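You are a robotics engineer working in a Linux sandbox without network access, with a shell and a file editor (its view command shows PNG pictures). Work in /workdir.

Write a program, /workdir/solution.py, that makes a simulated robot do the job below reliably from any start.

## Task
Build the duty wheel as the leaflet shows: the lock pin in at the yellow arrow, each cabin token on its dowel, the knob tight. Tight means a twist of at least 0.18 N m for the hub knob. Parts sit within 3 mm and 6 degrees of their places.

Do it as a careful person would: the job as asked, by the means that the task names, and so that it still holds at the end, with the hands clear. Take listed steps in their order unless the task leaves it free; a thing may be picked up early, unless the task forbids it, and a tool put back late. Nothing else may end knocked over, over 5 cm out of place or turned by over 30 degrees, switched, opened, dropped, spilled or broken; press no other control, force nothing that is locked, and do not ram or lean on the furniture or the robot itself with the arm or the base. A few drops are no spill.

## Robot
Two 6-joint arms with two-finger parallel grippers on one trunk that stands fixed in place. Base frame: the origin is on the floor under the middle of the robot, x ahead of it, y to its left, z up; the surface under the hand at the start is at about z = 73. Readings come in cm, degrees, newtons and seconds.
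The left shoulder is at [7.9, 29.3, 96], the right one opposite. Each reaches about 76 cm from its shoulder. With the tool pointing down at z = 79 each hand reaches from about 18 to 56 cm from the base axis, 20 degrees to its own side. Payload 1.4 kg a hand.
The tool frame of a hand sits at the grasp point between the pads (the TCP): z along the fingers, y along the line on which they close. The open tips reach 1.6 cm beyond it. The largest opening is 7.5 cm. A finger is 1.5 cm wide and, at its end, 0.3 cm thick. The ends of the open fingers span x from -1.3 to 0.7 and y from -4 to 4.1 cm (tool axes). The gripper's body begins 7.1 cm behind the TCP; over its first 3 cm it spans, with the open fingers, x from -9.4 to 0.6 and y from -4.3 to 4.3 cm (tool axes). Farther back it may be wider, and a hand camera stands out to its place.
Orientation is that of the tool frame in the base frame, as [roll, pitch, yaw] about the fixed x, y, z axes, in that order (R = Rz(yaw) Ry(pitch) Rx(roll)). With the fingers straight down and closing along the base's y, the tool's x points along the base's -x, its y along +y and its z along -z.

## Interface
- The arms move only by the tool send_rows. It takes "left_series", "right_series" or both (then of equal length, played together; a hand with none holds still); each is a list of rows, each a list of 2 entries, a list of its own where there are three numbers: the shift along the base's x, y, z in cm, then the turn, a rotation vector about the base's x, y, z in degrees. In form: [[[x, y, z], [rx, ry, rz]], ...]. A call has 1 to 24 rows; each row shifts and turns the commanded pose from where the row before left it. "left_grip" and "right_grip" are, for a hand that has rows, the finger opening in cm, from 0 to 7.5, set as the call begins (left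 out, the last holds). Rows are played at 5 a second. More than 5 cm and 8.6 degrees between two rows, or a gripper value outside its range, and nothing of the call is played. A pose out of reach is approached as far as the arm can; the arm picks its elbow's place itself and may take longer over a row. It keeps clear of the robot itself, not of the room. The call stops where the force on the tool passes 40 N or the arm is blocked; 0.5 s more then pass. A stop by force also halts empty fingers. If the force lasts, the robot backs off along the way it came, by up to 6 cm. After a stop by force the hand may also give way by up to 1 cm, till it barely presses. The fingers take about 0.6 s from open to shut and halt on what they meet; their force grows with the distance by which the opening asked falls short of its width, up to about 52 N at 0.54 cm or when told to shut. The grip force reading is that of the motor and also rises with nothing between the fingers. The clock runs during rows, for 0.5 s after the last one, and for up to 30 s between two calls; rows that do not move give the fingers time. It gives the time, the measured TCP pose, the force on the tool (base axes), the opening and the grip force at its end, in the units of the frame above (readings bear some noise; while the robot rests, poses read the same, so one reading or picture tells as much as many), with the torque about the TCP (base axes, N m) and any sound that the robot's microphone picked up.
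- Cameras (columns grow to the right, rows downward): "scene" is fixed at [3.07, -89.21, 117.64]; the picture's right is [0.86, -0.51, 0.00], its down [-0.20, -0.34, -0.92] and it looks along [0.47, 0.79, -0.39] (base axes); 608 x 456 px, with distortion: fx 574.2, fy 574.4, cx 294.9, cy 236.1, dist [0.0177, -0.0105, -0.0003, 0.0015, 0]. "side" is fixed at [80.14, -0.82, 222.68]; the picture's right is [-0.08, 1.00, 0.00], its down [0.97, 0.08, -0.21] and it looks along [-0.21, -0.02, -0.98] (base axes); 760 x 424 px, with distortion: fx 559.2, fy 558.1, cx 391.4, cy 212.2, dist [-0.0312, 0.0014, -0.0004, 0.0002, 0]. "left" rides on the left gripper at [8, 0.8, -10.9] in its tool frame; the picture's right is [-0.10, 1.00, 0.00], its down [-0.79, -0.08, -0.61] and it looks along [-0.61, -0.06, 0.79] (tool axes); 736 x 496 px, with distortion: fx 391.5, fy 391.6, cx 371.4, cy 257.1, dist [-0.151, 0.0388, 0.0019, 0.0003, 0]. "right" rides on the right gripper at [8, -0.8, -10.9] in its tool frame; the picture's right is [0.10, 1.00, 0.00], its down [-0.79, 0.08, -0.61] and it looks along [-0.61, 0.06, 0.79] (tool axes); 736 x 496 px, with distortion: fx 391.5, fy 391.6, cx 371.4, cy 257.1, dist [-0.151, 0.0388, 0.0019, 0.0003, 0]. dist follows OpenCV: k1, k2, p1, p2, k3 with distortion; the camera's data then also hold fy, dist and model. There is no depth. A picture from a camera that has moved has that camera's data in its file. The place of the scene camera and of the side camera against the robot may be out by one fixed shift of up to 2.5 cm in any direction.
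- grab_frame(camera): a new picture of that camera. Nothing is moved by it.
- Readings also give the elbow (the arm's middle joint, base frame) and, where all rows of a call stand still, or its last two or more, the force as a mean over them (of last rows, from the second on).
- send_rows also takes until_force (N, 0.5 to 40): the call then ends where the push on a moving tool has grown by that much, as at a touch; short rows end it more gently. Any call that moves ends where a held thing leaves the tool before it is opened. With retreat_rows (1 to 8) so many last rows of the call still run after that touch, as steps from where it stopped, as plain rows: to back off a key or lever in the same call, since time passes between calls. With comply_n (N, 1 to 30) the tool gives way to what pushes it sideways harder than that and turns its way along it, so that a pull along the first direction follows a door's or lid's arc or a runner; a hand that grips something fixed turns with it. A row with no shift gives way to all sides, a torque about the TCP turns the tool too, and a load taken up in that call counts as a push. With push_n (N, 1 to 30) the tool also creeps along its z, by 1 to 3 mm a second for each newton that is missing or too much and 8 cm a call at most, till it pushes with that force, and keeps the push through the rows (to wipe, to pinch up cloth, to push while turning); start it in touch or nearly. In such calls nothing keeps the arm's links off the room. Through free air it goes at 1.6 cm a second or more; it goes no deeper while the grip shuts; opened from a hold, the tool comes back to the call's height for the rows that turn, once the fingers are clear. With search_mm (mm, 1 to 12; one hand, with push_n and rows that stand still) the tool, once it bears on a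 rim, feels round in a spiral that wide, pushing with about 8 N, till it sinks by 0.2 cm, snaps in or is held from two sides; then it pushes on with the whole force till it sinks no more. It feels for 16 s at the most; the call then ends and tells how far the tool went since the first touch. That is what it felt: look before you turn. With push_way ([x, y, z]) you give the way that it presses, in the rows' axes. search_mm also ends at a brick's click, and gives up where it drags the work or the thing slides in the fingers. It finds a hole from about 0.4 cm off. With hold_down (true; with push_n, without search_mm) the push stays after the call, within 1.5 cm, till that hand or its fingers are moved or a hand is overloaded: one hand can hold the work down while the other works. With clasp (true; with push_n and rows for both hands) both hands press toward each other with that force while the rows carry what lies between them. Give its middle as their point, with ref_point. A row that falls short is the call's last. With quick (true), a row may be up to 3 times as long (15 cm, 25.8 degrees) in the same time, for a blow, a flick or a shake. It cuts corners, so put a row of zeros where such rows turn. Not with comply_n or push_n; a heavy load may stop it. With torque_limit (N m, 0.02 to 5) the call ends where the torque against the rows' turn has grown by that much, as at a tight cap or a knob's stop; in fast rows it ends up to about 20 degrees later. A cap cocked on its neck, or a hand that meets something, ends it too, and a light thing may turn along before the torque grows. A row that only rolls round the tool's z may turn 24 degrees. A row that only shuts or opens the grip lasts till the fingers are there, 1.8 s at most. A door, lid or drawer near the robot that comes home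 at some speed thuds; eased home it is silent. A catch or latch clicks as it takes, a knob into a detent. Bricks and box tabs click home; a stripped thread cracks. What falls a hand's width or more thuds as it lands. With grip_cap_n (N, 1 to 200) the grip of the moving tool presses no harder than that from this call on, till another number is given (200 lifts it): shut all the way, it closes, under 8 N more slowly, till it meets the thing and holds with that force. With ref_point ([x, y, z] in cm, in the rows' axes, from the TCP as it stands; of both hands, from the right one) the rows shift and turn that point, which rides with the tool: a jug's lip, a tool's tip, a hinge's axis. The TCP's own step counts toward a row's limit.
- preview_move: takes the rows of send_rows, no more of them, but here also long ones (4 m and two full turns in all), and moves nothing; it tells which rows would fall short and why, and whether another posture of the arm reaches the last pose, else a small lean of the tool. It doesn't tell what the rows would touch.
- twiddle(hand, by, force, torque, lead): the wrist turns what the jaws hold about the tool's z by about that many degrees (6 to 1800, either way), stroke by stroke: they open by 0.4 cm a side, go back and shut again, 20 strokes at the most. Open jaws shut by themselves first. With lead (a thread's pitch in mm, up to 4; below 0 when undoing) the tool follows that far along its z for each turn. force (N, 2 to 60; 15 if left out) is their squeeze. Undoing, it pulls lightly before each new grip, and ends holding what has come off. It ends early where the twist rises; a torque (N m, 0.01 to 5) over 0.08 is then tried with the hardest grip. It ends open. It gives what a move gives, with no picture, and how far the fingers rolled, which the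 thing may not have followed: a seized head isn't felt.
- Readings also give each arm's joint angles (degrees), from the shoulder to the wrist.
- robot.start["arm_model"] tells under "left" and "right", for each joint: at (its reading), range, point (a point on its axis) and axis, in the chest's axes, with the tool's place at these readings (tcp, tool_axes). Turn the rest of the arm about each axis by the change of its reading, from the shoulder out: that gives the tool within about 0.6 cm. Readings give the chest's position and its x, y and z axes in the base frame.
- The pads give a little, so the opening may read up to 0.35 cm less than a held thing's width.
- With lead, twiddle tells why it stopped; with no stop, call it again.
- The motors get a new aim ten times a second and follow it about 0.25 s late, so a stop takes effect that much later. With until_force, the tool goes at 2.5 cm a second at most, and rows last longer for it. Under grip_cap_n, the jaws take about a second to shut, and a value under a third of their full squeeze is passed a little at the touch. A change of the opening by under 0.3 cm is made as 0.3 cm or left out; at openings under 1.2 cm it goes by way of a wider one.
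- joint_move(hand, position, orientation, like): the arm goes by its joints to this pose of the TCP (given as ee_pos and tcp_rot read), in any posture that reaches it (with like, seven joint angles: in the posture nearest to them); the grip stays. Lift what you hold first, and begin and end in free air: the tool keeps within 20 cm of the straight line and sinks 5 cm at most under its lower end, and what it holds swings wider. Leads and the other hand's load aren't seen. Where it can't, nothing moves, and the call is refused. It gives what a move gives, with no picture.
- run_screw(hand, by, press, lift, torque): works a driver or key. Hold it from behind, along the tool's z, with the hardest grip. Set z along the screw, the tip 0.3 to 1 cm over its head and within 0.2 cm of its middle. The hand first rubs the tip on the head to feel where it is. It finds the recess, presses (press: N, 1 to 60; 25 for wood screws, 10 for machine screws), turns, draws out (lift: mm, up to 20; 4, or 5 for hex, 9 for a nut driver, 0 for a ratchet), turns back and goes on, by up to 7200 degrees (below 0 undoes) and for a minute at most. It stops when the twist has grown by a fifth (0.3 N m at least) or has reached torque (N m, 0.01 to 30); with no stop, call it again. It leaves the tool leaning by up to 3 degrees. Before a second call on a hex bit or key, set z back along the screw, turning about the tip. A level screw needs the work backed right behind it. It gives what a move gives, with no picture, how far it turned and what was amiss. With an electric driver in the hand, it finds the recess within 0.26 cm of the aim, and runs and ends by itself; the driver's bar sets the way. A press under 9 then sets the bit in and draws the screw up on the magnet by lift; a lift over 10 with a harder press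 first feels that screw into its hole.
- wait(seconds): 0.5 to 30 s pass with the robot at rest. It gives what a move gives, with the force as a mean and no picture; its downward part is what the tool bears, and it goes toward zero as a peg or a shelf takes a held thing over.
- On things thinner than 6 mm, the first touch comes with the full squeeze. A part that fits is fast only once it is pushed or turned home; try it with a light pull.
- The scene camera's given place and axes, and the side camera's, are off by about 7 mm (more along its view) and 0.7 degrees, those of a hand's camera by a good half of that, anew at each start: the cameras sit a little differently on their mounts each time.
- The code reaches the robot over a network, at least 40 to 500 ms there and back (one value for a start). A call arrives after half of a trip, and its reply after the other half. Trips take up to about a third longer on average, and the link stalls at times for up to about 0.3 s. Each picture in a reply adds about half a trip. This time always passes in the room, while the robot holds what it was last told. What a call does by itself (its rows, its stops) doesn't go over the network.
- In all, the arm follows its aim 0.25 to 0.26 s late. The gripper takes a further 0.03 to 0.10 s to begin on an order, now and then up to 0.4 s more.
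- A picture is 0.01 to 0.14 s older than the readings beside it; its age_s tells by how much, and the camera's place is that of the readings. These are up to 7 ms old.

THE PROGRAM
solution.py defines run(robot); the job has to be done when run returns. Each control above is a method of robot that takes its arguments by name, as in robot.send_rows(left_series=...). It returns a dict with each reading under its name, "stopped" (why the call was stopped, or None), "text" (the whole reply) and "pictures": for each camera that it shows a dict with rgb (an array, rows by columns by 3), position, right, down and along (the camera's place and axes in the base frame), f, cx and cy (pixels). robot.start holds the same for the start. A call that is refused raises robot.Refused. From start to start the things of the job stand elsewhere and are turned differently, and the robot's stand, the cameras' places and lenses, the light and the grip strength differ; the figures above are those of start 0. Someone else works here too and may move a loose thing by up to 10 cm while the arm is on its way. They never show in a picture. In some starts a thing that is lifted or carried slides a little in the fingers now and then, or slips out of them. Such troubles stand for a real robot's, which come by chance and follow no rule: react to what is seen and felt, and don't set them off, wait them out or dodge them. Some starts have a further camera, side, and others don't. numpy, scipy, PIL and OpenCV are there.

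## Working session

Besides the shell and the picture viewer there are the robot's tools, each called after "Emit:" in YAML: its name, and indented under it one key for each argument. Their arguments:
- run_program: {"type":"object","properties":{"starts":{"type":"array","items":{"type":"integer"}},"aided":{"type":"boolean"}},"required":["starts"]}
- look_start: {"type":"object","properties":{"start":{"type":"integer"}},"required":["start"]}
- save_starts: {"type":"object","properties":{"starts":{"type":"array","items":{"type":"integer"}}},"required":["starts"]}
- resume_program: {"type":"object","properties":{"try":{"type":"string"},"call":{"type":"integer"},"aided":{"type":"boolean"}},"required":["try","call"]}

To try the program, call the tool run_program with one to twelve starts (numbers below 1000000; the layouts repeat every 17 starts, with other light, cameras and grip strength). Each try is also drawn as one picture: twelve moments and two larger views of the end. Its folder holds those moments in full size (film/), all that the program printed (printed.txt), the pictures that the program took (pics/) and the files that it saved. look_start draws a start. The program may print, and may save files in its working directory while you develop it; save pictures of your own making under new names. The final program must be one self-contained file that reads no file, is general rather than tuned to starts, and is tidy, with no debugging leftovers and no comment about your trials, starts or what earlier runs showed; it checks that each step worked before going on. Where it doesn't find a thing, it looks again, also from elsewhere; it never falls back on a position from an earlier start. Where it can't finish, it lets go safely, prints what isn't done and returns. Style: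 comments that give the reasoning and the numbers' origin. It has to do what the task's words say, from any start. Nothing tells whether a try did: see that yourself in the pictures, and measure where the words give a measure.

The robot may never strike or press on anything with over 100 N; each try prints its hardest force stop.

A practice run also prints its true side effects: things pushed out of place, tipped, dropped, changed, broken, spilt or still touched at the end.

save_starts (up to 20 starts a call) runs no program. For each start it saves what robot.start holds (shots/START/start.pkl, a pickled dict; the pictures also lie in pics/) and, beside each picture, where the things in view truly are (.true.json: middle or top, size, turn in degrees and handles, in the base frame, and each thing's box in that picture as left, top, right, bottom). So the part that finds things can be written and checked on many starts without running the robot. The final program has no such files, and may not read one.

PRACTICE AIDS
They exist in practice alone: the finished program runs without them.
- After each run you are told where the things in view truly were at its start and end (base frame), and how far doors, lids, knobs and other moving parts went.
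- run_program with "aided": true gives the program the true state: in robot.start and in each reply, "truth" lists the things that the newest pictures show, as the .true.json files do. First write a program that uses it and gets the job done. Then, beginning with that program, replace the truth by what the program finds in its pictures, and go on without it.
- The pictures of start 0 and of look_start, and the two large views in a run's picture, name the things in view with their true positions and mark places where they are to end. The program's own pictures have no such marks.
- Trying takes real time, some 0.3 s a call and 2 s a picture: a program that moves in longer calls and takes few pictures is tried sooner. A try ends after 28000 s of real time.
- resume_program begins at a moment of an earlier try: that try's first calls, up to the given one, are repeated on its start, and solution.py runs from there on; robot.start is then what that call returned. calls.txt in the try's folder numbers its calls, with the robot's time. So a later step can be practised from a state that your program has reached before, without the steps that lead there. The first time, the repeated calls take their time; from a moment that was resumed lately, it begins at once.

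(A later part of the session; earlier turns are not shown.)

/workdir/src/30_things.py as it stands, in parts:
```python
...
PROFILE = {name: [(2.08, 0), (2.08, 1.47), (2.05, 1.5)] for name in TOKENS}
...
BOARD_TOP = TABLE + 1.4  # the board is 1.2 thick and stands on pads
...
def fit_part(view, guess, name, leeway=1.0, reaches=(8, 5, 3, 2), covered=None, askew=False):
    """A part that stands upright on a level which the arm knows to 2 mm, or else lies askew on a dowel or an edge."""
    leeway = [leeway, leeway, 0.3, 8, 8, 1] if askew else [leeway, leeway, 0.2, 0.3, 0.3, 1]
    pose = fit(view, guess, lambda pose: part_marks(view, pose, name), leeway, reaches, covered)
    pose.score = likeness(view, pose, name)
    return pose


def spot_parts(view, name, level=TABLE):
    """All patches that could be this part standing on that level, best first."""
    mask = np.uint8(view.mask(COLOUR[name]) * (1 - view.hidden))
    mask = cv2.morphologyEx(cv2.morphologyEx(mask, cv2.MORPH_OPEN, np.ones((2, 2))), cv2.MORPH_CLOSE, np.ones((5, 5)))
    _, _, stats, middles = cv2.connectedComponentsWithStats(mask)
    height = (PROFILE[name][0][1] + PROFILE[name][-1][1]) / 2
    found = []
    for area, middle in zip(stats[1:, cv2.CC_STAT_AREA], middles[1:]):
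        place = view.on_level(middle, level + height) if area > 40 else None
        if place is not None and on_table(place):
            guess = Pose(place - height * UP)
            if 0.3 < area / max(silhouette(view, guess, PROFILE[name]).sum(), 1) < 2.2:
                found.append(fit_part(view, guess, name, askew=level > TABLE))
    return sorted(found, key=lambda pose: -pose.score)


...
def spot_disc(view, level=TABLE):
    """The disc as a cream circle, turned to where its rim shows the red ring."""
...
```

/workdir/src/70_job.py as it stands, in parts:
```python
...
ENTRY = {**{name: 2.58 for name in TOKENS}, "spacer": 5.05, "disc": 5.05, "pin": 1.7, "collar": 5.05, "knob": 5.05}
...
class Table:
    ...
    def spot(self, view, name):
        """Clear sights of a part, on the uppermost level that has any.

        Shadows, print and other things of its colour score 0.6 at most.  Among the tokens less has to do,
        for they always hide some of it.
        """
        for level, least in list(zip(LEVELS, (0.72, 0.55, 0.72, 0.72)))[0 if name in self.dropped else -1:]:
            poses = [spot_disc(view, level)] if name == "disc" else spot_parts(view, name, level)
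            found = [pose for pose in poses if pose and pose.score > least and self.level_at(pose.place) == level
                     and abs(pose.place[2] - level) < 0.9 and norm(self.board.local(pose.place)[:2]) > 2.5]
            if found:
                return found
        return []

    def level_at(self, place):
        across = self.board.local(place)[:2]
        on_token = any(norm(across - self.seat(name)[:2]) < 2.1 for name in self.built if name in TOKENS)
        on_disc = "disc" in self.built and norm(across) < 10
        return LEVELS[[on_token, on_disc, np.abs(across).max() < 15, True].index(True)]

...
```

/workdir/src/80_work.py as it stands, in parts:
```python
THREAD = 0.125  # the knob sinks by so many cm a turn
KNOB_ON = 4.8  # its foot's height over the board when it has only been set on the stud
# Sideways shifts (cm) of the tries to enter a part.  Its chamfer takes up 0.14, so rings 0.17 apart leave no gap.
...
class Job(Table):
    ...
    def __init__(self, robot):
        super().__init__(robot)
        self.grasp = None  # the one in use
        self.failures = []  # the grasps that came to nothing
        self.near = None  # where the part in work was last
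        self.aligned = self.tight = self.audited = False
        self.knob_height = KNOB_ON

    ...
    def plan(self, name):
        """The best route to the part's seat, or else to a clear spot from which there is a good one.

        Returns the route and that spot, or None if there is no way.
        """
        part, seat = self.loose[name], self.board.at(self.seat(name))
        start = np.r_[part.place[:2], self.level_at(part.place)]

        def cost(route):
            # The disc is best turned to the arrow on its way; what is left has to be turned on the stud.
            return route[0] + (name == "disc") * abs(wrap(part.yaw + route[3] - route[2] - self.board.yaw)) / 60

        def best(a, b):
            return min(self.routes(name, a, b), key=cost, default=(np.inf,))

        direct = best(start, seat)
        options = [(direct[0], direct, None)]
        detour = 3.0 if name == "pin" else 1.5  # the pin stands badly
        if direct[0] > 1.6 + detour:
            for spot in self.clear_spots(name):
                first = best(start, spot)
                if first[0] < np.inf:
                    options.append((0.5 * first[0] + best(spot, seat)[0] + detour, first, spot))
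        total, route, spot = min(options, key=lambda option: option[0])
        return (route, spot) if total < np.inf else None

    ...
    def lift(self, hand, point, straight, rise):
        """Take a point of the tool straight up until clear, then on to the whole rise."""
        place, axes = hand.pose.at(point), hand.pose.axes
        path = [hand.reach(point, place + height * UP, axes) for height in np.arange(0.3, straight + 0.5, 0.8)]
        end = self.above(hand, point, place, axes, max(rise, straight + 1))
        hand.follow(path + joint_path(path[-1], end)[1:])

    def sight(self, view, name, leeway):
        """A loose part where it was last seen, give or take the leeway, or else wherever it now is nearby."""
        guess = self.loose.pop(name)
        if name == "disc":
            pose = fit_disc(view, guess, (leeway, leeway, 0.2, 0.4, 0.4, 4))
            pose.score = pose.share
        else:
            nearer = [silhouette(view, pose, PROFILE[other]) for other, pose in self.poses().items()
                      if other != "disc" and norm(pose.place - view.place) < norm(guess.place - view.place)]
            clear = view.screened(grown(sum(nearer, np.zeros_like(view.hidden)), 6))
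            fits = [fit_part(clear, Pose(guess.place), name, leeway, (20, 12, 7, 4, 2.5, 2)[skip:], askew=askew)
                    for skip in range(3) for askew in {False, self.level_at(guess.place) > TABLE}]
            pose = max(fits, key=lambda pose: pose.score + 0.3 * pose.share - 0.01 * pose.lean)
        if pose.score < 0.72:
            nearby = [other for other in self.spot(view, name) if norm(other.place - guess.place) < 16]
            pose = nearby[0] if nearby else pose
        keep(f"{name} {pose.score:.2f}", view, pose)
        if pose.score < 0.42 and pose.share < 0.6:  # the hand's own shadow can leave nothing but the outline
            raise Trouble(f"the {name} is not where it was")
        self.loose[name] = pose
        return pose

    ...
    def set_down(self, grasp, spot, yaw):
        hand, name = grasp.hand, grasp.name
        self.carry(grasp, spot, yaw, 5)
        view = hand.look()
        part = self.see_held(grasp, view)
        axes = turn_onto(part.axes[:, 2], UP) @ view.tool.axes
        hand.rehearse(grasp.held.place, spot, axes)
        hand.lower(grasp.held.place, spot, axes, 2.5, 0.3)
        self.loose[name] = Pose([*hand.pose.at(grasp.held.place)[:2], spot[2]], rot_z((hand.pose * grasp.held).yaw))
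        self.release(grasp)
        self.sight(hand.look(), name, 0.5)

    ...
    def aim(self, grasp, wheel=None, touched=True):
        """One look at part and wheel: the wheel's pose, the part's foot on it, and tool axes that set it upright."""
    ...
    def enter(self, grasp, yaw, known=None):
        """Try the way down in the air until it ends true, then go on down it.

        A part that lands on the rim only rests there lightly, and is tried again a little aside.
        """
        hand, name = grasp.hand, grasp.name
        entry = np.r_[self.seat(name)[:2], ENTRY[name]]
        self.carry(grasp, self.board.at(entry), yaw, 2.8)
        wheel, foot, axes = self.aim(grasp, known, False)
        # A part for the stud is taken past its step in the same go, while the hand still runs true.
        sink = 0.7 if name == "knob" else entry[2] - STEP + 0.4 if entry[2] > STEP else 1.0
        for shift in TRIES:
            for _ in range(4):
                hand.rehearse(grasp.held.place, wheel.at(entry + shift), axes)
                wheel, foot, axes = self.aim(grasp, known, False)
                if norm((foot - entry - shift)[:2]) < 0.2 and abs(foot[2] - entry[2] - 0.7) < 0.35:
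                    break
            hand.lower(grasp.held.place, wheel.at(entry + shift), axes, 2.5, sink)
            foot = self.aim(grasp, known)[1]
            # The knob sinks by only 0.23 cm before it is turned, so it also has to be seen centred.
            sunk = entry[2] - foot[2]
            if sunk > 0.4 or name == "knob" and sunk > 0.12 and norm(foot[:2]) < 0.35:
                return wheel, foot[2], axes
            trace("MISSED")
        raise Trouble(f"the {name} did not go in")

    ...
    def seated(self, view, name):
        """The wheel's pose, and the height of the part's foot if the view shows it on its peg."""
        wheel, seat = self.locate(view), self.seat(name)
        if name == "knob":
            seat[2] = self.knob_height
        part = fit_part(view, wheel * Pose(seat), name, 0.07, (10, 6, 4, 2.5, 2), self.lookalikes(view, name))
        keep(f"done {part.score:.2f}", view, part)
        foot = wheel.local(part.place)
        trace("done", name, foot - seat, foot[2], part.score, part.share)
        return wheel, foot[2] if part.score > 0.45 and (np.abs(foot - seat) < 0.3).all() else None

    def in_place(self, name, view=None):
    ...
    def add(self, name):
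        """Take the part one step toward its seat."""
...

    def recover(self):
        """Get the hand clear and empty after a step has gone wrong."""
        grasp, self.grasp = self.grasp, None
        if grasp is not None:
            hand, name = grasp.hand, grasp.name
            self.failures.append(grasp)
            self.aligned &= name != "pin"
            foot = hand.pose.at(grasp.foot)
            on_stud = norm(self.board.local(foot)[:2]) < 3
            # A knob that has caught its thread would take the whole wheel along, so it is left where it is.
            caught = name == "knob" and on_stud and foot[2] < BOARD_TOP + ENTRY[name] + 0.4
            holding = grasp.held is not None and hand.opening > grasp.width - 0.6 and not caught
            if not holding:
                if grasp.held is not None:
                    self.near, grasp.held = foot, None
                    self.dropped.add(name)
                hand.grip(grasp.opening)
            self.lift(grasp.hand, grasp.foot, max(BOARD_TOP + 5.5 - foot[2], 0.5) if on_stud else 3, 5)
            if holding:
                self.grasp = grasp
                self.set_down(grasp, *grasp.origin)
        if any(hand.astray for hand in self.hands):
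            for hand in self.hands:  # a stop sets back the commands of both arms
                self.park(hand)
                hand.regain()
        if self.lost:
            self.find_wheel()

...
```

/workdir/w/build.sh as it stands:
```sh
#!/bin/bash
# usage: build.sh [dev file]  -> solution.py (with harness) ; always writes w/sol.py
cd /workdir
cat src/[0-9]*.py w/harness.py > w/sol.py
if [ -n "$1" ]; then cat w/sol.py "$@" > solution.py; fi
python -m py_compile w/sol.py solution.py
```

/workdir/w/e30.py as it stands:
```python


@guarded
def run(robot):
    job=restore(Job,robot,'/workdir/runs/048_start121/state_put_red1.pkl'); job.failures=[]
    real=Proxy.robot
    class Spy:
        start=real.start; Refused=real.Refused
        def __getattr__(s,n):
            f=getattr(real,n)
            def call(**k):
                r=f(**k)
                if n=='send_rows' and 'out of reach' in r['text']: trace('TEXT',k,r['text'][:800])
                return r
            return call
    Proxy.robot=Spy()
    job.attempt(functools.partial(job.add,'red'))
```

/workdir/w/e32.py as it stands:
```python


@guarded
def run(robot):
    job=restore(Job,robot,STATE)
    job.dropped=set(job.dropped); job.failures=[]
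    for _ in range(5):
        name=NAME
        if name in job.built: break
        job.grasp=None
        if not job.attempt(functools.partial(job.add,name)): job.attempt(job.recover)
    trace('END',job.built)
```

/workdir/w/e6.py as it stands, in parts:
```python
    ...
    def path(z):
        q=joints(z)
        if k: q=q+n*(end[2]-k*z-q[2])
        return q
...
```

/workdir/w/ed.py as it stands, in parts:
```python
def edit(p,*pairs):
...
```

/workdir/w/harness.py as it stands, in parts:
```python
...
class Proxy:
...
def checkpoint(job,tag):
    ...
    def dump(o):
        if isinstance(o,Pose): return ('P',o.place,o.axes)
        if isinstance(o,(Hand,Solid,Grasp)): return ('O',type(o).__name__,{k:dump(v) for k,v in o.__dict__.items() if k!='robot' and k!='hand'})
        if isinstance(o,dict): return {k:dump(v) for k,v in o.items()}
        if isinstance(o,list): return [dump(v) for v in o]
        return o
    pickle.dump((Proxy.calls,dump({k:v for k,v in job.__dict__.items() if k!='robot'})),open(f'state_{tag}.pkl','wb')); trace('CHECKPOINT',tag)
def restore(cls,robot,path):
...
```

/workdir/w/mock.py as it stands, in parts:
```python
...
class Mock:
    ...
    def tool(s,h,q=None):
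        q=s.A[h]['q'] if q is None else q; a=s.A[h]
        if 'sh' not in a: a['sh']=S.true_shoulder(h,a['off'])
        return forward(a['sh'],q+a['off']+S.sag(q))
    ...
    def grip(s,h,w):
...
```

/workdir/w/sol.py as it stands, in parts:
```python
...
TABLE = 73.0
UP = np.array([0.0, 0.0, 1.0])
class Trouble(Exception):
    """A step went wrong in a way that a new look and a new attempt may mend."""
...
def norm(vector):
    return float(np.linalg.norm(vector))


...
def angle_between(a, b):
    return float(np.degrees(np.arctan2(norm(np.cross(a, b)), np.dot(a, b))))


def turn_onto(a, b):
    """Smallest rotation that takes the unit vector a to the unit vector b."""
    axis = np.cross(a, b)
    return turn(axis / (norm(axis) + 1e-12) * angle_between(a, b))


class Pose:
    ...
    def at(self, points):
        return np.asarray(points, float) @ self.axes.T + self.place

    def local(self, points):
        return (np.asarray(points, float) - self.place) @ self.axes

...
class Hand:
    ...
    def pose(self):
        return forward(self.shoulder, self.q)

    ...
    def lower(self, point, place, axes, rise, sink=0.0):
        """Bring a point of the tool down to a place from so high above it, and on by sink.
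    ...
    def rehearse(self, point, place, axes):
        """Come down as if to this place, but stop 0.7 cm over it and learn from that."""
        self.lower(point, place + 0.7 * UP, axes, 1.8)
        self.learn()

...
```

View /workdir/w/a.png

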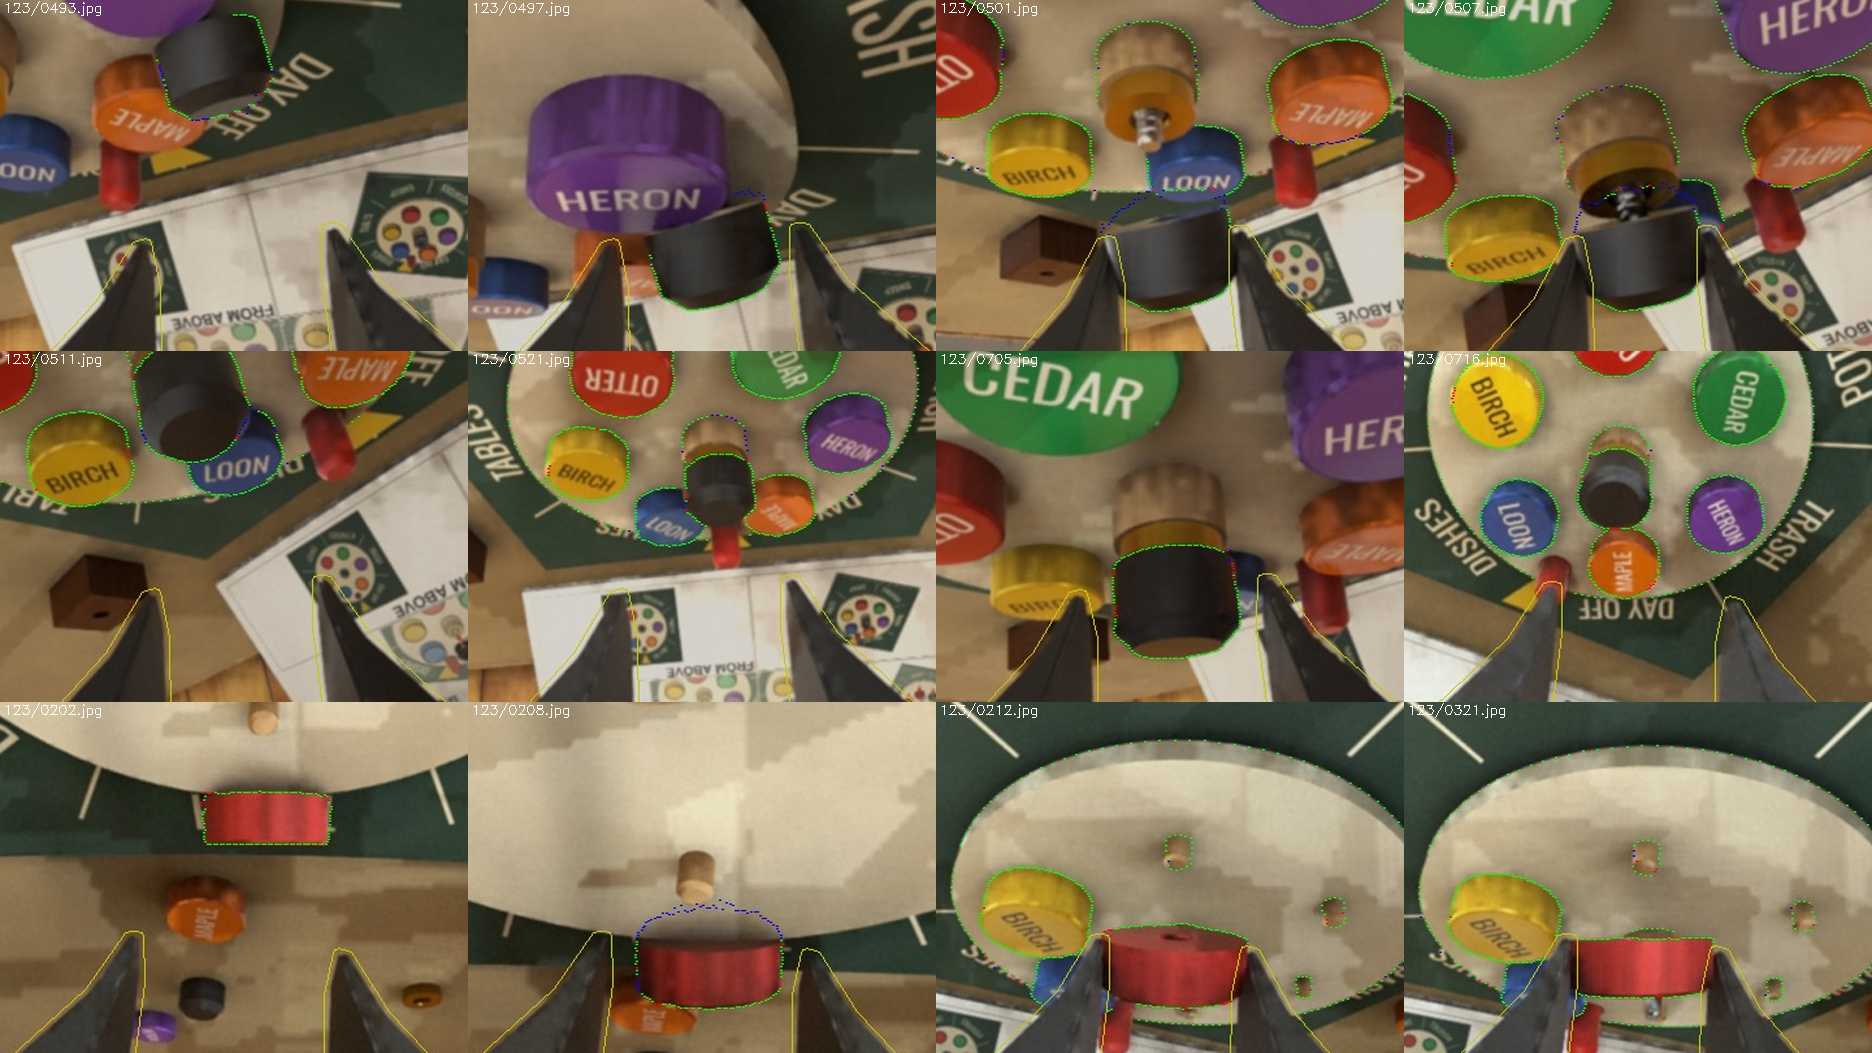

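Emit:
resume_program:
  try: "048_start121"
  call: 260

```text
start 121: the program ran to its end; ended at 586 s after 15 calls; force stops 0; side effects: duty otter is still touched; picture: runs/049_start121/film.png
truly, at the start (base frame, cm): duty board middle [52.5, -6.0, 76.2], turned -90.0 degrees; spacer ring middle [57.6, 21.3, 73.4], turned 173.0 degrees; brass collar middle [64.7, 15.9, 73.4], turned 176.0 degrees; dowel disc middle [42.9, -39.9, 74.2], turned -119.0 degrees; lock pin middle [62.4, -23.4, 75.7], turned -3.0 degrees; blue cabin token middle [27.0, 21.1, 73.7], turned 122.0 degrees; yellow cabin token middle [48.7, 17.1, 73.7], turned -90.0 degrees; red cabin token middle [24.7, 31.1, 73.7], turned -136.0 degrees; green cabin token middle [30.1, 11.8, 73.7], turned -118.0 degrees; purple cabin token middle [51.7, 37.3, 73.7], turned -148.0 degrees; orange cabin token middle [39.4, 30.6, 73.7], turned 54.0 degrees; hub knob middle [61.9, 37.4, 74.1], turned -34.0 degrees; pin holder middle [62.5, -28.0, 74.6], turned -90.0 degrees
truly, at the end (base frame, cm): duty board middle [52.5, -6.0, 76.2], turned -90.0 degrees; spacer ring middle [52.5, -5.9, 74.9], turned 145.0 degrees; brass collar middle [64.7, 15.9, 73.4], turned 176.0 degrees; dowel disc middle [52.5, -6.0, 76.5], turned -89.0 degrees; lock pin middle [61.1, -5.9, 76.2], turned 9.0 degrees; blue cabin token middle [58.3, -9.1, 76.8], turned 75.0 degrees; yellow cabin token middle [52.6, -12.5, 76.8], turned -119.0 degrees; red cabin token middle [27.5, 30.0, 79.4], turned -138.0 degrees; green cabin token middle [30.1, 11.8, 73.7], turned -118.0 degrees; purple cabin token middle [51.7, 37.3, 73.7], turned -148.0 degrees; orange cabin token middle [39.4, 30.6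, 73.7], turned 54.0 degrees; hub knob middle [61.9, 37.4, 74.1], turned -34.0 degrees
Trouble: the right arm was stopped: out of reach.
```

```bash
cd /workdir; grep -A22 TEXT runs/049_start121/trace.txt | cut -c1-900
```

```text
[274 584s] TEXT {'right_series': [[[0.41, -0.15, -1.14], [-0.6, -0.4, -2.2]], [[1.87, -0.87, 0.36], [0.2, -0.1, -2.6]], [[3.31, -2.01, 0.15], [-0.0, 0.2, -4.5]], [[3.09, -2.32, 0.12], [-0.1, 0.1, -4.5]], [[2.82, -2.61, 0.08], [0.0, 0.2, -4.5]], [[2.55, -2.86, 0.04], [0.0, 0.1, -4.5]], [[2.24, -3.08, 0.0], [0.1, 0.1, -4.5]], [[1.91, -3.27, -0.04], [-0.0, 0.2, -4.5]], [[1.56, -3.43, -0.08], [0.0, 0.1, -4.5]], [[1.21, -3.54, -0.12], [0.1, 0.1, -4.4]], [[0.85, -3.62, -0.17], [0.1, 0.1, -4.5]], [[0.48, -3.65, -0.22], [0.1, 0.1, -4.5]], [[0.11, -3.66, -0.26], [0.1, 0.0, -4.5]], [[-0.25, -3.62, -0.3], [0.1, 0.1, -4.5]], [[-0.42, -2.67, -0.25], [0.1, -0.0, -3.4]], [[-0.19, -0.88, -0.09], [0.1, -0.0, -1.1]], [[0.0, 0.0, -0.0], [-0.0, -0.0, -0.0]]]} t: 585.8
left_ee_pos: [32.28, 34.53, 99.74]
left_tcp_rot: [-177.8, 9.7, -168.5]
left_ft_force: [2.3, -0.9, 0.2]
left_wrist_torque: [-0.01, 0.0, 0.02]
left_grip_width: 5.33
left_grasp_force: 0.0
left_joint angles: [-11.2, -0.4, 0.0, 100.1, 70.6, 87.8, 0.3]
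left_elbow: [7.79, 30.29, 122.39]
right_ee_pos: [26.9, 31.11, 82.46]
right_tcp_rot: [-177.6, 41.9, -93.7]
right_ft_force: [2.5, 5.6, -1.1]
right_wrist_torque: [-0.05, 0.04, 0.03]
right_grip_width: 4.06
right_grasp_force: 42.3
right_joint angles: [69.7, 70.1, 0.0, 37.3, 31.3, 81.3, -12.4]
right_elbow: [15.32, -4.81, 104.99]
right hand out of reach, approached as far as the arm can: row 3 (row 3: the arm would meet the other arm; short by 3.9 cm and 5.0 degrees)
right joints allow a turn about the tool's z of: [0.0, -100.0]
chest position: 
[275 586s] TROUBLE the right arm was stopped: out of reach
```

View /workdir/runs/049_start121/film.png

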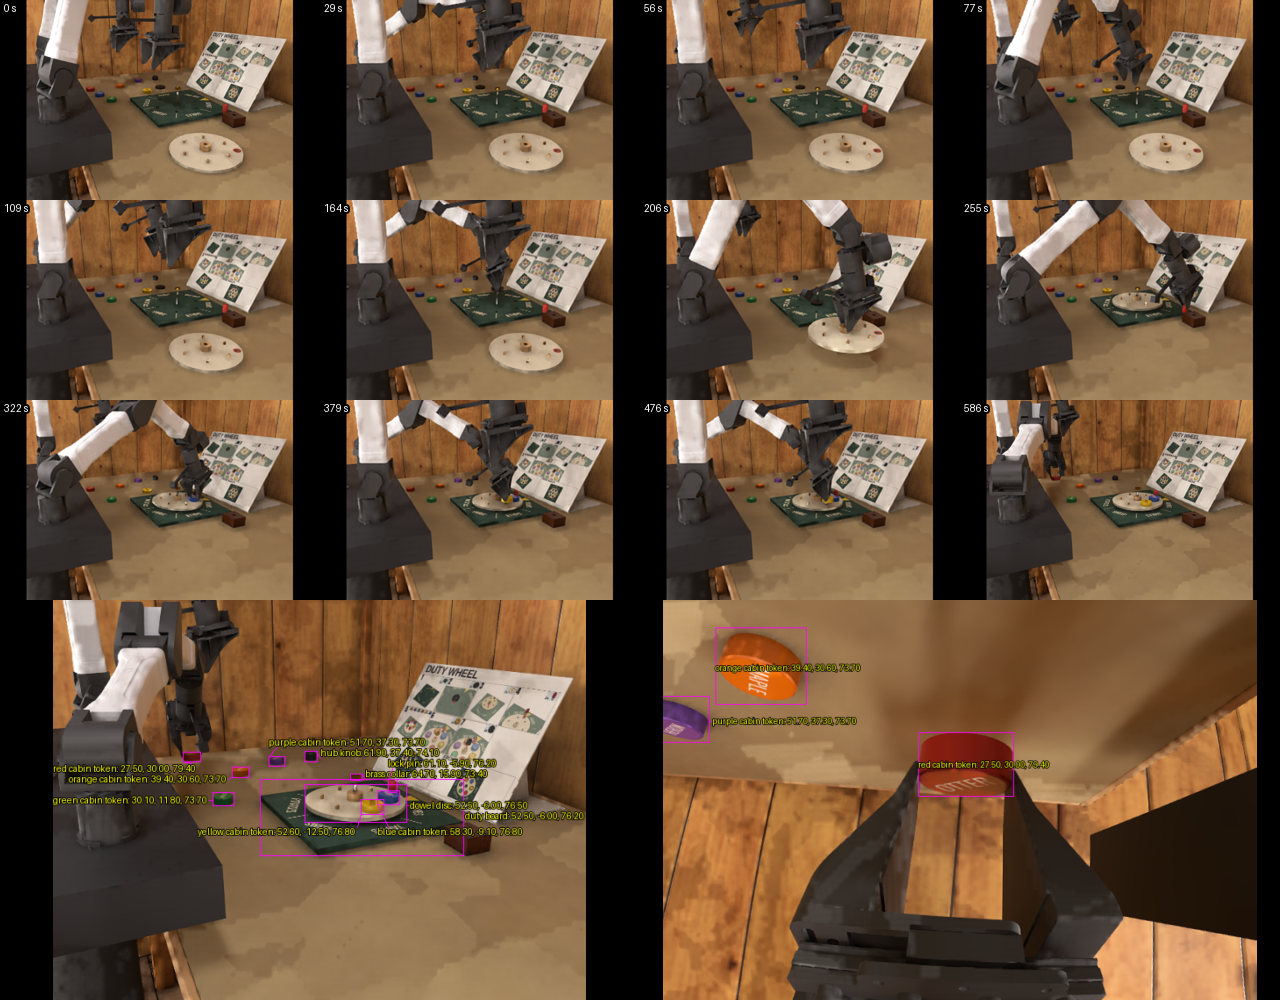

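```bash
cd /workdir; cat src/50_calibrate.py | head -40; grep -n "PARK" src/*.py w/mock.py | cut -c1-160
```

```text
# -------------------------------------------------------------- calibration

PARK = {"left": np.array([10.0, 0, 100, 70, 0, 0]), "right": np.array([-15.0, 0, 100, 70, 0, 0])}
# Views of the board that spread over reach, height and wrist angle: distance, yaw, pitch.
BOARD_VIEWS = [(36, 0, 10), (31, 50, 0), (26, 0, -5), (31, -50, 0), (26, -20, 28), (36, 15, 35)]


def viewpoint(hand, target, distance, yaw=0.0, pitch=0.0):
    """Joints that show a target in the picture's upper half, clear of the fingers.

    yaw counts from the target's bearing.  Both angles give way until the pose is in reach.
    """
    sight = hand.lens.place + distance * (rot_y(-18) @ UP)
    choices = sorted(itertools.product(range(0, 61, 10), range(-30, 51, 5)), key=lambda c: c[0] + 1.5 * abs(c[1]))
    for less, more in choices:
        axes = tool_axes(hand.bearing(target) + np.sign(yaw) * max(abs(yaw) - less, 0), pitch + more)
        q = hand.joints_for(sight, np.asarray(target, float), axes)
        # The fingertips stay 4 cm above the stud, and the camera in front of the robot's deck.
        if q is not None and pitch + more < 52:
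            tool = forward(hand.shoulder, q)
            if tool.at(TIP)[2] > 83.5 and tool.at(hand.lens.place)[0] > 19:
                return q
    return None


def calibrate(hands, sightings):
    """Find each joint's offset and each camera's turn on its mount; returns the board's pose.

    A sighting is a hand, its readings and the board's pose in its camera's frame.  The board is
    level and of known height, and all sightings of both hands have to agree on where it is.
    """
    hand, read, seen = sightings[0]
    first = forward(hand.shoulder, hand.true(read)) * hand.lens * seen
    usual = np.array([1.5, 1.5, 2, 3, 3, 3] + [0.5] * 3 + [0.15] * 3)  # the size of the errors in Hand.adopt

    def adopt(x):
        for hand, errors in zip(hands, x[3:].reshape(len(hands), -1)):
            hand.adopt(errors.copy())
src/50_calibrate.py:5:PARK = {"left": np.array([10.0, 0, 100, 70, 0, 0]), "right": np.array([-15.0, 0, 100, 70, 0, 0])}
src/70_job.py:50:        self.hands[1].glide(PARK["right"])
src/70_job.py:58:            hand.glide(PARK[hand.side])
src/70_job.py:63:        hand.glide(PARK[hand.side])
src/70_job.py:277:        if np.abs(hand.q - PARK[hand.side]).max() > 8:
src/70_job.py:278:            self.travel(hand, PARK[hand.side])
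src/70_job.py:291:            return q + share * (PARK[hand.side] - q) * [0, 1, 1, 1, 1, 0]
```

```bash
cd /workdir; python - <<'E'
import sys; sys.path.insert(0,'w')
from ed import edit
edit('src/50_calibrate.py',
('''PARK = {"left": np.array([10.0, 0, 100, 70, 0, 0]), "right": np.array([-15.0, 0, 100, 70, 0, 0])}''',
'''# An idle arm is swung out so far that the other can work in front of its shoulder.
PARK = {"left": np.array([45.0, 0, 100, 70, 0, 0]), "right": np.array([-40.0, 0, 100, 70, 0, 0])}'''))
edit('src/30_things.py',
('''def spot_parts(view, name, level=TABLE):
    """All patches that could be this part standing on that level, best first."""''',
'''def guess_parts(view, name, level):
    """Rough poses for all patches whose colour and size would suit this part on that level."""'''),
('''    found = []
    for area, middle''','''    for area, middle'''),
('''                found.append(fit_part(view, guess, name, askew=level > TABLE))
    return sorted(found, key=lambda pose: -pose.score)
''','''                yield guess
'''))
edit('src/70_job.py',
('''            poses = [spot_disc(view, level)] if name == "disc" else spot_parts(view, name, level)
''','''            poses = [spot_disc(view, level)] if name == "disc" else [
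                fit_part(view, guess, name, askew=self.may_lean(name, guess)) for guess in guess_parts(view, name, level)]
'''),
('''            if found:
                return found
        return []
''','''            if found:
                return sorted(found, key=lambda pose: -pose.score)
        return []

    def may_lean(self, name, pose):
        """Whether a small part has fallen where it can lie askew: on the wheel or against the board."""
        across = np.abs(self.board.local(pose.place)[:2]).max()
        return name in self.dropped and name != "disc" and across < 15 + PROFILE[name][0][0]
'''))
edit('src/80_work.py',
('''KNOB_ON = 4.8''','''ASKEW = 10  # degrees of lean in the fingers beyond which a part is better set down and taken anew
KNOB_ON = 4.8'''),
('self.failures = []  #','self.failures = set()  #'),
('''        direct = best(start, seat)
        options = [(direct[0], direct, None)]
        detour = 3.0 if name == "pin" else 1.5  # the pin stands badly
        if direct[0] > 1.6 + detour:
''','''        direct = best(start, seat)
        # The pads do not square a part that lies askew, but on the bare table it falls flat by itself.
        options = [(direct[0] + 10 * self.may_lean(name, part), direct, None)]
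        detour = 3.0 if name == "pin" else 1.5  # the pin stands badly
        if options[0][0] > 1.6 + detour:
'''),
('for askew in {False, self.level_at(guess.place) > TABLE}]','for askew in {False, self.may_lean(name, guess)}]'),
('''        axes = turn_onto(part.axes[:, 2], UP) @ view.tool.axes
        hand.rehearse(grasp.held.place, spot, axes)
        hand.lower(grasp.held.place, spot, axes, 2.5, 0.3)
''','''        axes, place = turn_onto(part.axes[:, 2], UP) @ view.tool.axes, spot
        if part.lean > ASKEW:  # then it is set on its edge, and tips back when it is let go
            axes, place = grasp.axes(yaw), spot + PROFILE[name][0][0] * np.sin(np.radians(part.lean)) * UP
        hand.rehearse(grasp.held.place, place, axes)
        hand.lower(grasp.held.place, place, axes, 2.5, 0.3)
'''),
('''        wheel, foot, axes = self.aim(grasp, known, False)
        # A part for''','''        wheel, foot, axes = self.aim(grasp, known, False)
        if angle_between(axes.T @ UP, grasp.axes(0).T @ UP) > ASKEW:
            raise Trouble(f"the {name} sits askew in the fingers")
        # A part for'''),
('''        return wheel, foot[2] if part.score > 0.45 and (np.abs(foot - seat) < 0.3).all() else None
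''','''        slack = [0.3, 0.3, 0.8 if name == "knob" else 0.3]  # the knob may be anywhere on its thread
        return wheel, foot[2] if part.score > 0.45 and (np.abs(foot - seat) < slack).all() else None
'''),
(('    def recover(self):','        if any(hand.astray'),'''    def back_off(self, grasp):
        """Get the hand clear and empty."""
        hand, name = grasp.hand, grasp.name
        foot = hand.pose.at(grasp.foot)
        on_stud = norm(self.board.local(foot)[:2]) < 3
        # A knob that has caught its thread would take the whole wheel along, so it is left where it is.
        caught = name == "knob" and on_stud and foot[2] < BOARD_TOP + ENTRY[name] + 0.4
        if grasp.held and (caught or hand.opening < grasp.width - 0.6):
            self.near, grasp.held = foot, None
            self.dropped.add(name)
        if not grasp.held:
            hand.grip(grasp.opening)
        self.lift(hand, grasp.foot, max(BOARD_TOP + 5.5 - foot[2], 0.5) if on_stud else 3, 5)
        if grasp.held:
            self.set_down(grasp, *grasp.origin)

    def recover(self):
        """Get ready for a new attempt after a step has gone wrong."""
        if self.grasp:
            self.failures.add(self.grasp)
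            self.aligned &= self.grasp.name != "pin"
            self.back_off(self.grasp)
            self.grasp = None
'''))
E
sed -i 's/job.failures=\[\]/job.failures=set()/' w/e32.py w/e30.py; python - <<'E'
import sys; sys.path.insert(0,'w')
from ed import edit
edit('w/harness.py',("        if isinstance(o,list): return [dump(v) for v in o]\n","        if isinstance(o,list): return [dump(v) for v in o]\n        if isinstance(o,set): return {v for v in o if isinstance(v,str)}\n"))
E
grep -n "spot_parts" src/* w/mock.py; bash w/build.sh w/e4.py; (TR=1 python w/mock.py 2 | tail -6) & python w/mock.py 0 | tail -4; wait
```

```text
The knob was tightened to a reading of 0.45 N m.
The duty wheel is built.
0 t=1116 not placed: [] events {'knob tight': 20} real 73s
Trouble: the blue has slipped out.
Trouble: the knob has slipped out.
Trouble: the knob has slipped out.
The knob was tightened to a reading of 0.45 N m.
The duty wheel is built.
2 t=1041 not placed: [] events {'drop blue': 1, 'slip blue': 1, 'slip yellow': 1, 'slip green': 1, 'slip orange': 1, 'drop knob': 2, 'knob tight': 7} real 84s
```

```bash
cd /workdir; bash w/build.sh w/e33.py
```

```text
(no output)
```

Emit:
run_program:
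  starts: [117,121,123,119,122,125]

```text
start 117: the program ran to its end; ended at 1846 s after 750 calls; force stops 0; side effects: none; picture: runs/050_start117/film.png
truly, at the start (base frame, cm): duty board middle [51.0, -11.4, 76.2], turned -94.0 degrees; spacer ring middle [24.2, 5.9, 73.4], turned -4.0 degrees; brass collar middle [41.9, 17.4, 73.4], turned 107.0 degrees; dowel disc middle [42.3, -42.7, 74.2], turned 62.0 degrees; lock pin middle [70.3, -15.9, 75.7], turned 172.0 degrees; blue cabin token middle [31.5, 9.4, 73.7], turned 72.0 degrees; yellow cabin token middle [62.7, 11.9, 73.7], turned 162.0 degrees; red cabin token middle [36.5, 24.6, 73.7], turned 30.0 degrees; green cabin token middle [46.1, 10.4, 73.7], turned -144.0 degrees; purple cabin token middle [53.0, 38.4, 73.7], turned -93.0 degrees; orange cabin token middle [54.7, 15.4, 73.7], turned -69.0 degrees; hub knob middle [56.7, 22.2, 74.1], turned 9.0 degrees; pin holder middle [62.5, -33.0, 74.6], turned -90.0 degrees
truly, at the end (base frame, cm): duty board middle [51.0, -11.4, 76.2], turned -94.0 degrees; spacer ring middle [51.0, -11.5, 74.9], turned 8.0 degrees; brass collar middle [51.0, -11.5, 78.1], turned 72.0 degrees; dowel disc middle [51.0, -11.5, 76.5], turned -94.0 degrees; lock pin middle [59.6, -12.1, 76.2], turned -175.0 degrees; blue cabin token middle [56.4, -15.2, 76.8], turned 30.0 degrees; yellow cabin token middle [50.6, -18.0, 76.8], turned 97.0 degrees; red cabin token middle [45.1, -14.4, 76.9], turned -10.0 degrees; green cabin token middle [45.6, -7.8, 76.9], turned -165.0 degrees; purple cabin token middle [51.5, -5.0, 76.8], turned -148.0 degrees; orange cabin token middle [56.9, -8.7, 76.8], turned 14.0 degrees; hub knob middle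 [55.5, -0.7, 75.5], turned -12.0 degrees; pin holder middle [62.5, -33.0, 74.6], turned -90.0 degrees
Trouble: dev drop green.
Trouble: dev drop orange.
Trouble: the right arm was stopped: stopped in row 6 (right hand): the held thing left the tool; the commanded pose is now the measured one.
Trouble: the orange has been moved.
Trouble: dev drop knob.
Trouble: the knob is not where it was.
Trouble: the knob is not where it was.
Trouble: the knob is not where it was.
Trouble: the knob is not where it was.
Trouble: the knob is not where it was.
Trouble: the knob is not where it was.
Trouble: the knob is not where it was.
Trouble: the knob is not where it was.
Not done: the knob is not on, the knob is not tight.

start 121: the program ran to its end; ended at 1403 s after 631 calls; force stops 0; side effects: none; picture: runs/050_start121/film.png
truly, at the start (base frame, cm): duty board middle [52.5, -6.0, 76.2], turned -90.0 degrees; spacer ring middle [57.6, 21.3, 73.4], turned 173.0 degrees; brass collar middle [64.7, 15.9, 73.4], turned 176.0 degrees; dowel disc middle [42.9, -39.9, 74.2], turned -119.0 degrees; lock pin middle [62.4, -23.4, 75.7], turned -3.0 degrees; blue cabin token middle [27.0, 21.1, 73.7], turned 122.0 degrees; yellow cabin token middle [48.7, 17.1, 73.7], turned -90.0 degrees; red cabin token middle [24.7, 31.1, 73.7], turned -136.0 degrees; green cabin token middle [30.1, 11.8, 73.7], turned -118.0 degrees; purple cabin token middle [51.7, 37.3, 73.7], turned -148.0 degrees; orange cabin token middle [39.4, 30.6, 73.7], turned 54.0 degrees; hub knob middle [61.9, 37.4, 74.1], turned -34.0 degrees; pin holder middle [62.5, -28.0, 74.6], turned -90.0 degrees
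truly, at the end (base frame, cm): duty board middle [52.3, -6.0, 76.2], turned -90.0 degrees; spacer ring middle [52.4, -5.9, 74.8], turned 143.0 degrees; brass collar middle [52.4, -5.9, 78.1], turned 152.0 degrees; dowel disc middle [52.4, -5.9, 76.5], turned -91.0 degrees; lock pin middle [60.9, -6.1, 76.2], turned 8.0 degrees; blue cabin token middle [58.0, -9.3, 76.8], turned 73.0 degrees; yellow cabin token middle [52.2, -12.5, 76.8], turned -121.0 degrees; red cabin token middle [46.6, -9.1, 76.8], turned 162.0 degrees; green cabin token middle [46.7, -2.5, 76.8], turned -146.0 degrees; purple cabin token middle [52.5, 0.7, 76.8], turned 165.0 degrees; orange cabin token middle [58.2, -2.8, 76.8], turned 22.0 degrees; hub knob middle [52.3, -6.0, 79.6], turned -109.0 degrees
Trouble: dev drop red.
Trouble: dev drop green.
Trouble: dev drop purple.
The knob was tightened to a reading of 0.49 N m.
Trouble: the purple did not stay in its place.
The duty wheel is built.

start 123: the program ran to its end; ended at 1579 s after 657 calls; force stops 0; side effects: none; picture: runs/050_start123/film.png
truly, at the start (base frame, cm): duty board middle [52.5, -11.0, 76.2], turned -90.0 degrees; spacer ring middle [62.3, 9.9, 73.4], turned 177.0 degrees; brass collar middle [41.1, 20.0, 73.4], turned -9.0 degrees; dowel disc middle [35.2, -45.3, 74.2], turned 116.0 degrees; lock pin middle [68.7, -30.3, 75.7], turned -55.0 degrees; blue cabin token middle [24.9, 11.3, 73.7], turned 95.0 degrees; yellow cabin token middle [48.6, 9.6, 73.7], turned 76.0 degrees; red cabin token middle [41.5, 33.3, 73.7], turned -17.0 degrees; green cabin token middle [32.9, 4.5, 73.7], turned 46.0 degrees; purple cabin token middle [62.1, 27.6, 73.7], turned 92.0 degrees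; orange cabin token middle [55.5, 9.4, 73.7], turned -101.0 degrees; hub knob middle [57.0, 20.6, 74.1], turned 128.0 degrees; pin holder middle [62.5, -33.0, 74.6], turned -90.0 degrees
truly, at the end (base frame, cm): duty board middle [52.5, -11.0, 76.2], turned -90.0 degrees; spacer ring middle [52.6, -11.0, 74.9], turned 160.0 degrees; brass collar middle [52.5, -11.0, 78.1], turned -42.0 degrees; dowel disc middle [52.5, -11.0, 76.5], turned -89.0 degrees; lock pin middle [61.1, -11.0, 76.2], turned -35.0 degrees; blue cabin token middle [58.2, -14.2, 76.8], turned 42.0 degrees; yellow cabin token middle [52.6, -17.5, 76.8], turned 48.0 degrees; red cabin token middle [46.8, -14.4, 76.9], turned -82.0 degrees; green cabin token middle [46.7, -7.8, 76.9], turned 21.0 degrees; purple cabin token middle [52.4, -4.4, 76.8], turned 59.0 degrees; orange cabin token middle [58.2, -7.6, 76.8], turned -148.0 degrees; hub knob middle [62.9, -3.5, 76.1], turned 129.0 degrees
Trouble: the red is not where it was.
Trouble: dev drop red.
Trouble: dev drop purple.
Trouble: dev drop orange.
Trouble: dev drop knob.
Trouble: the knob is not where it was.
Trouble: the knob is not where it was.
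Trouble: the knob is not where it was.
Trouble: the knob is not where it was.
Trouble: the knob has been moved.
Trouble: the knob is not where it was.
Trouble: the knob is not where it was.
Trouble: the knob is not where it was.
Not done: the knob is not on, the knob is not tight.

start 119: the program ran to its end; ended at 1352 s after 588 calls; force stops 0; side effects: none; picture: runs/050_start119/film.png
truly, at the start (base frame, cm): duty board middle [58.4, -7.9, 76.2], turned -89.0 degrees; spacer ring middle [76.3, 38.5, 73.4], turned 67.0 degrees; brass collar middle [60.7, 11.9, 73.4], turned -41.0 degrees; dowel disc middle [48.6, -40.0, 74.2], turned 155.0 degrees; lock pin middle [65.2, -39.7, 75.7], turned -122.0 degrees; blue cabin token middle [42.1, 24.1, 73.7], turned -107.0 degrees; yellow cabin token middle [51.4, 14.2, 73.7], turned 142.0 degrees; red cabin token middle [32.9, 30.6, 73.7], turned -29.0 degrees; green cabin token middle [32.8, 10.3, 73.7], turned 84.0 degrees; purple cabin token middle [47.4, 34.0, 73.7], turned 19.0 degrees; orange cabin token middle [42.3, 14.8, 73.7], turned -143.0 degrees; hub knob middle [58.6, 30.4, 74.1], turned -72.0 degrees; pin holder middle [67.5, -28.0, 74.6], turned -90.0 degrees
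truly, at the end (base frame, cm): duty board middle [58.5, -8.0, 76.2], turned -89.0 degrees; spacer ring middle [58.5, -8.0, 74.9], turned 23.0 degrees; brass collar middle [60.0, -5.3, 76.5], turned -47.0 degrees; dowel disc middle [58.5, -7.9, 76.5], turned -88.0 degrees; lock pin middle [67.1, -7.7, 76.2], turned -97.0 degrees; blue cabin token middle [64.3, -11.0, 76.8], turned -145.0 degrees; yellow cabin token middle [58.8, -14.5, 76.9], turned 114.0 degrees; red cabin token middle [52.9, -11.4, 76.9], turned -81.0 degrees; green cabin token middle [52.7, -4.9, 76.9], turned 55.0 degrees; purple cabin token middle [58.2, -1.3, 76.8], turned -15.0 degrees; orange cabin token middle [64.1, -4.4, 76.8], turned -180.0 degrees; hub knob middle [58.6, 30.4, 74.1], turned -72.0 degrees
Trouble: dev drop red.
Trouble: the purple has been moved.
Trouble: dev drop purple.
Trouble: dev drop collar.
Trouble: the collar is not where it was.
Trouble: the collar is not where it was.
Trouble: the fingers do not get round the collar.
Trouble: the fingers do not get round the collar.
Trouble: the collar is not where it was.
Trouble: the collar is not where it was.
Trouble: the collar has been moved.
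Trouble: the fingers do not get round the collar.
Not done: the collar is not on, the knob is not on, the knob is not tight.

start 122: the program ran to its end; ended at 1193 s after 542 calls; force stops 0; side effects: none; picture: runs/050_start122/film.png
truly, at the start (base frame, cm): duty board middle [52.8, 3.7, 76.2], turned -91.0 degrees; spacer ring middle [27.9, 15.7, 73.4], turned -156.0 degrees; brass collar middle [56.3, 33.6, 73.4], turned 130.0 degrees; dowel disc middle [41.3, -30.3, 74.2], turned -17.0 degrees; lock pin middle [68.7, -14.4, 75.7], turned 37.0 degrees; blue cabin token middle [33.4, 37.2, 73.7], turned -115.0 degrees; yellow cabin token middle [49.0, 24.8, 73.7], turned -86.0 degrees; red cabin token middle [36.3, 49.5, 73.7], turned 162.0 degrees; green cabin token middle [30.3, 27.1, 73.7], turned -175.0 degrees; purple cabin token middle [50.7, 44.5, 73.7], turned 28.0 degrees; orange cabin token middle [46.5, 36.1, 73.7], turned -128.0 degrees; hub knob middle [58.2, 45.0, 74.1], turned 120.0 degrees; pin holder middle [62.5, -18.0, 74.6], turned -90.0 degrees
truly, at the end (base frame, cm): duty board middle [52.7, 3.8, 76.2], turned -91.0 degrees; spacer ring middle [52.7, 3.8, 74.8], turned -125.0 degrees; brass collar middle [52.6, 3.8, 78.1], turned -169.0 degrees; dowel disc middle [52.7, 3.8, 76.5], turned -92.0 degrees; lock pin middle [61.2, 3.6, 76.2], turned 54.0 degrees; blue cabin token middle [58.3, 0.3, 76.8], turned -153.0 degrees; yellow cabin token middle [52.4, -2.8, 76.8], turned -161.0 degrees; red cabin token middle [46.8, 0.8, 76.8], turned 89.0 degrees; green cabin token middle [47.1, 7.3, 76.8], turned 155.0 degrees; purple cabin token middle [52.9, 10.4, 76.8], turned -16.0 degrees; orange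 cabin token middle [58.5, 6.9, 76.8], turned -164.0 degrees; hub knob middle [52.7, 3.8, 79.6], turned 66.0 degrees
Trouble: dev drop yellow.
Trouble: dev drop collar.
The knob was tightened to a reading of 0.46 N m.
The duty wheel is built.

start 125: the program ran to its end; ended at 1336 s after 593 calls; force stops 0; side effects: duty otter on the floor; picture: runs/050_start125/film.png
truly, at the start (base frame, cm): duty board middle [45.9, -4.9, 76.2], turned -3.0 degrees; spacer ring middle [40.3, 17.3, 73.4], turned -38.0 degrees; brass collar middle [66.6, 11.1, 73.4], turned -92.0 degrees; dowel disc middle [38.2, -39.1, 74.2], turned -50.0 degrees; lock pin middle [65.2, -16.8, 75.7], turned 39.0 degrees; blue cabin token middle [24.9, 17.4, 73.7], turned 168.0 degrees; yellow cabin token middle [49.6, 17.0, 73.7], turned 3.0 degrees; red cabin token middle [29.4, 29.0, 73.7], turned -71.0 degrees; green cabin token middle [32.6, 17.4, 73.7], turned 105.0 degrees; purple cabin token middle [50.2, 32.0, 73.7], turned 31.0 degrees; orange cabin token middle [56.9, 20.5, 73.7], turned -93.0 degrees; hub knob middle [57.9, 35.2, 74.1], turned -97.0 degrees; pin holder middle [62.5, -28.0, 74.6], turned -90.0 degrees
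truly, at the end (base frame, cm): duty board middle [45.9, -4.9, 76.2], turned -3.0 degrees; spacer ring middle [45.9, -4.9, 74.9], turned -59.0 degrees; brass collar middle [66.6, 11.1, 73.4], turned -92.0 degrees; dowel disc middle [45.9, -5.0, 76.5], turned -2.0 degrees; lock pin middle [46.3, 3.6, 76.2], turned 68.0 degrees; blue cabin token middle [49.4, 0.6, 76.8], turned -151.0 degrees; yellow cabin token middle [52.5, -5.2, 76.8], turned -18.0 degrees; red cabin token middle [-171.7, 68.6, 2.1], turned -17.0 degrees; green cabin token middle [32.6, 17.4, 73.7], turned 105.0 degrees; purple cabin token middle [50.2, 32.0, 73.7], turned 31.0 degrees; orange cabin token middle [56.9, 20.5, 73.7], turned -93.0 degrees; hub knob middle [57.9, 35.2, 74.1], turned -97.0 degrees
Trouble: dev drop red.
Trouble: the red is nowhere to be seen.
Trouble: the red is nowhere to be seen.
Trouble: the red is nowhere to be seen.
Trouble: the red is nowhere to be seen.
Trouble: the red is nowhere to be seen.
Trouble: the red is nowhere to be seen.
Trouble: the red is nowhere to be seen.
Trouble: the red is nowhere to be seen.
Not done: the red is not on, the green is not on, the purple is not on, the orange is not on, the collar is not on, the knob is not on, the knob is not tight.
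```

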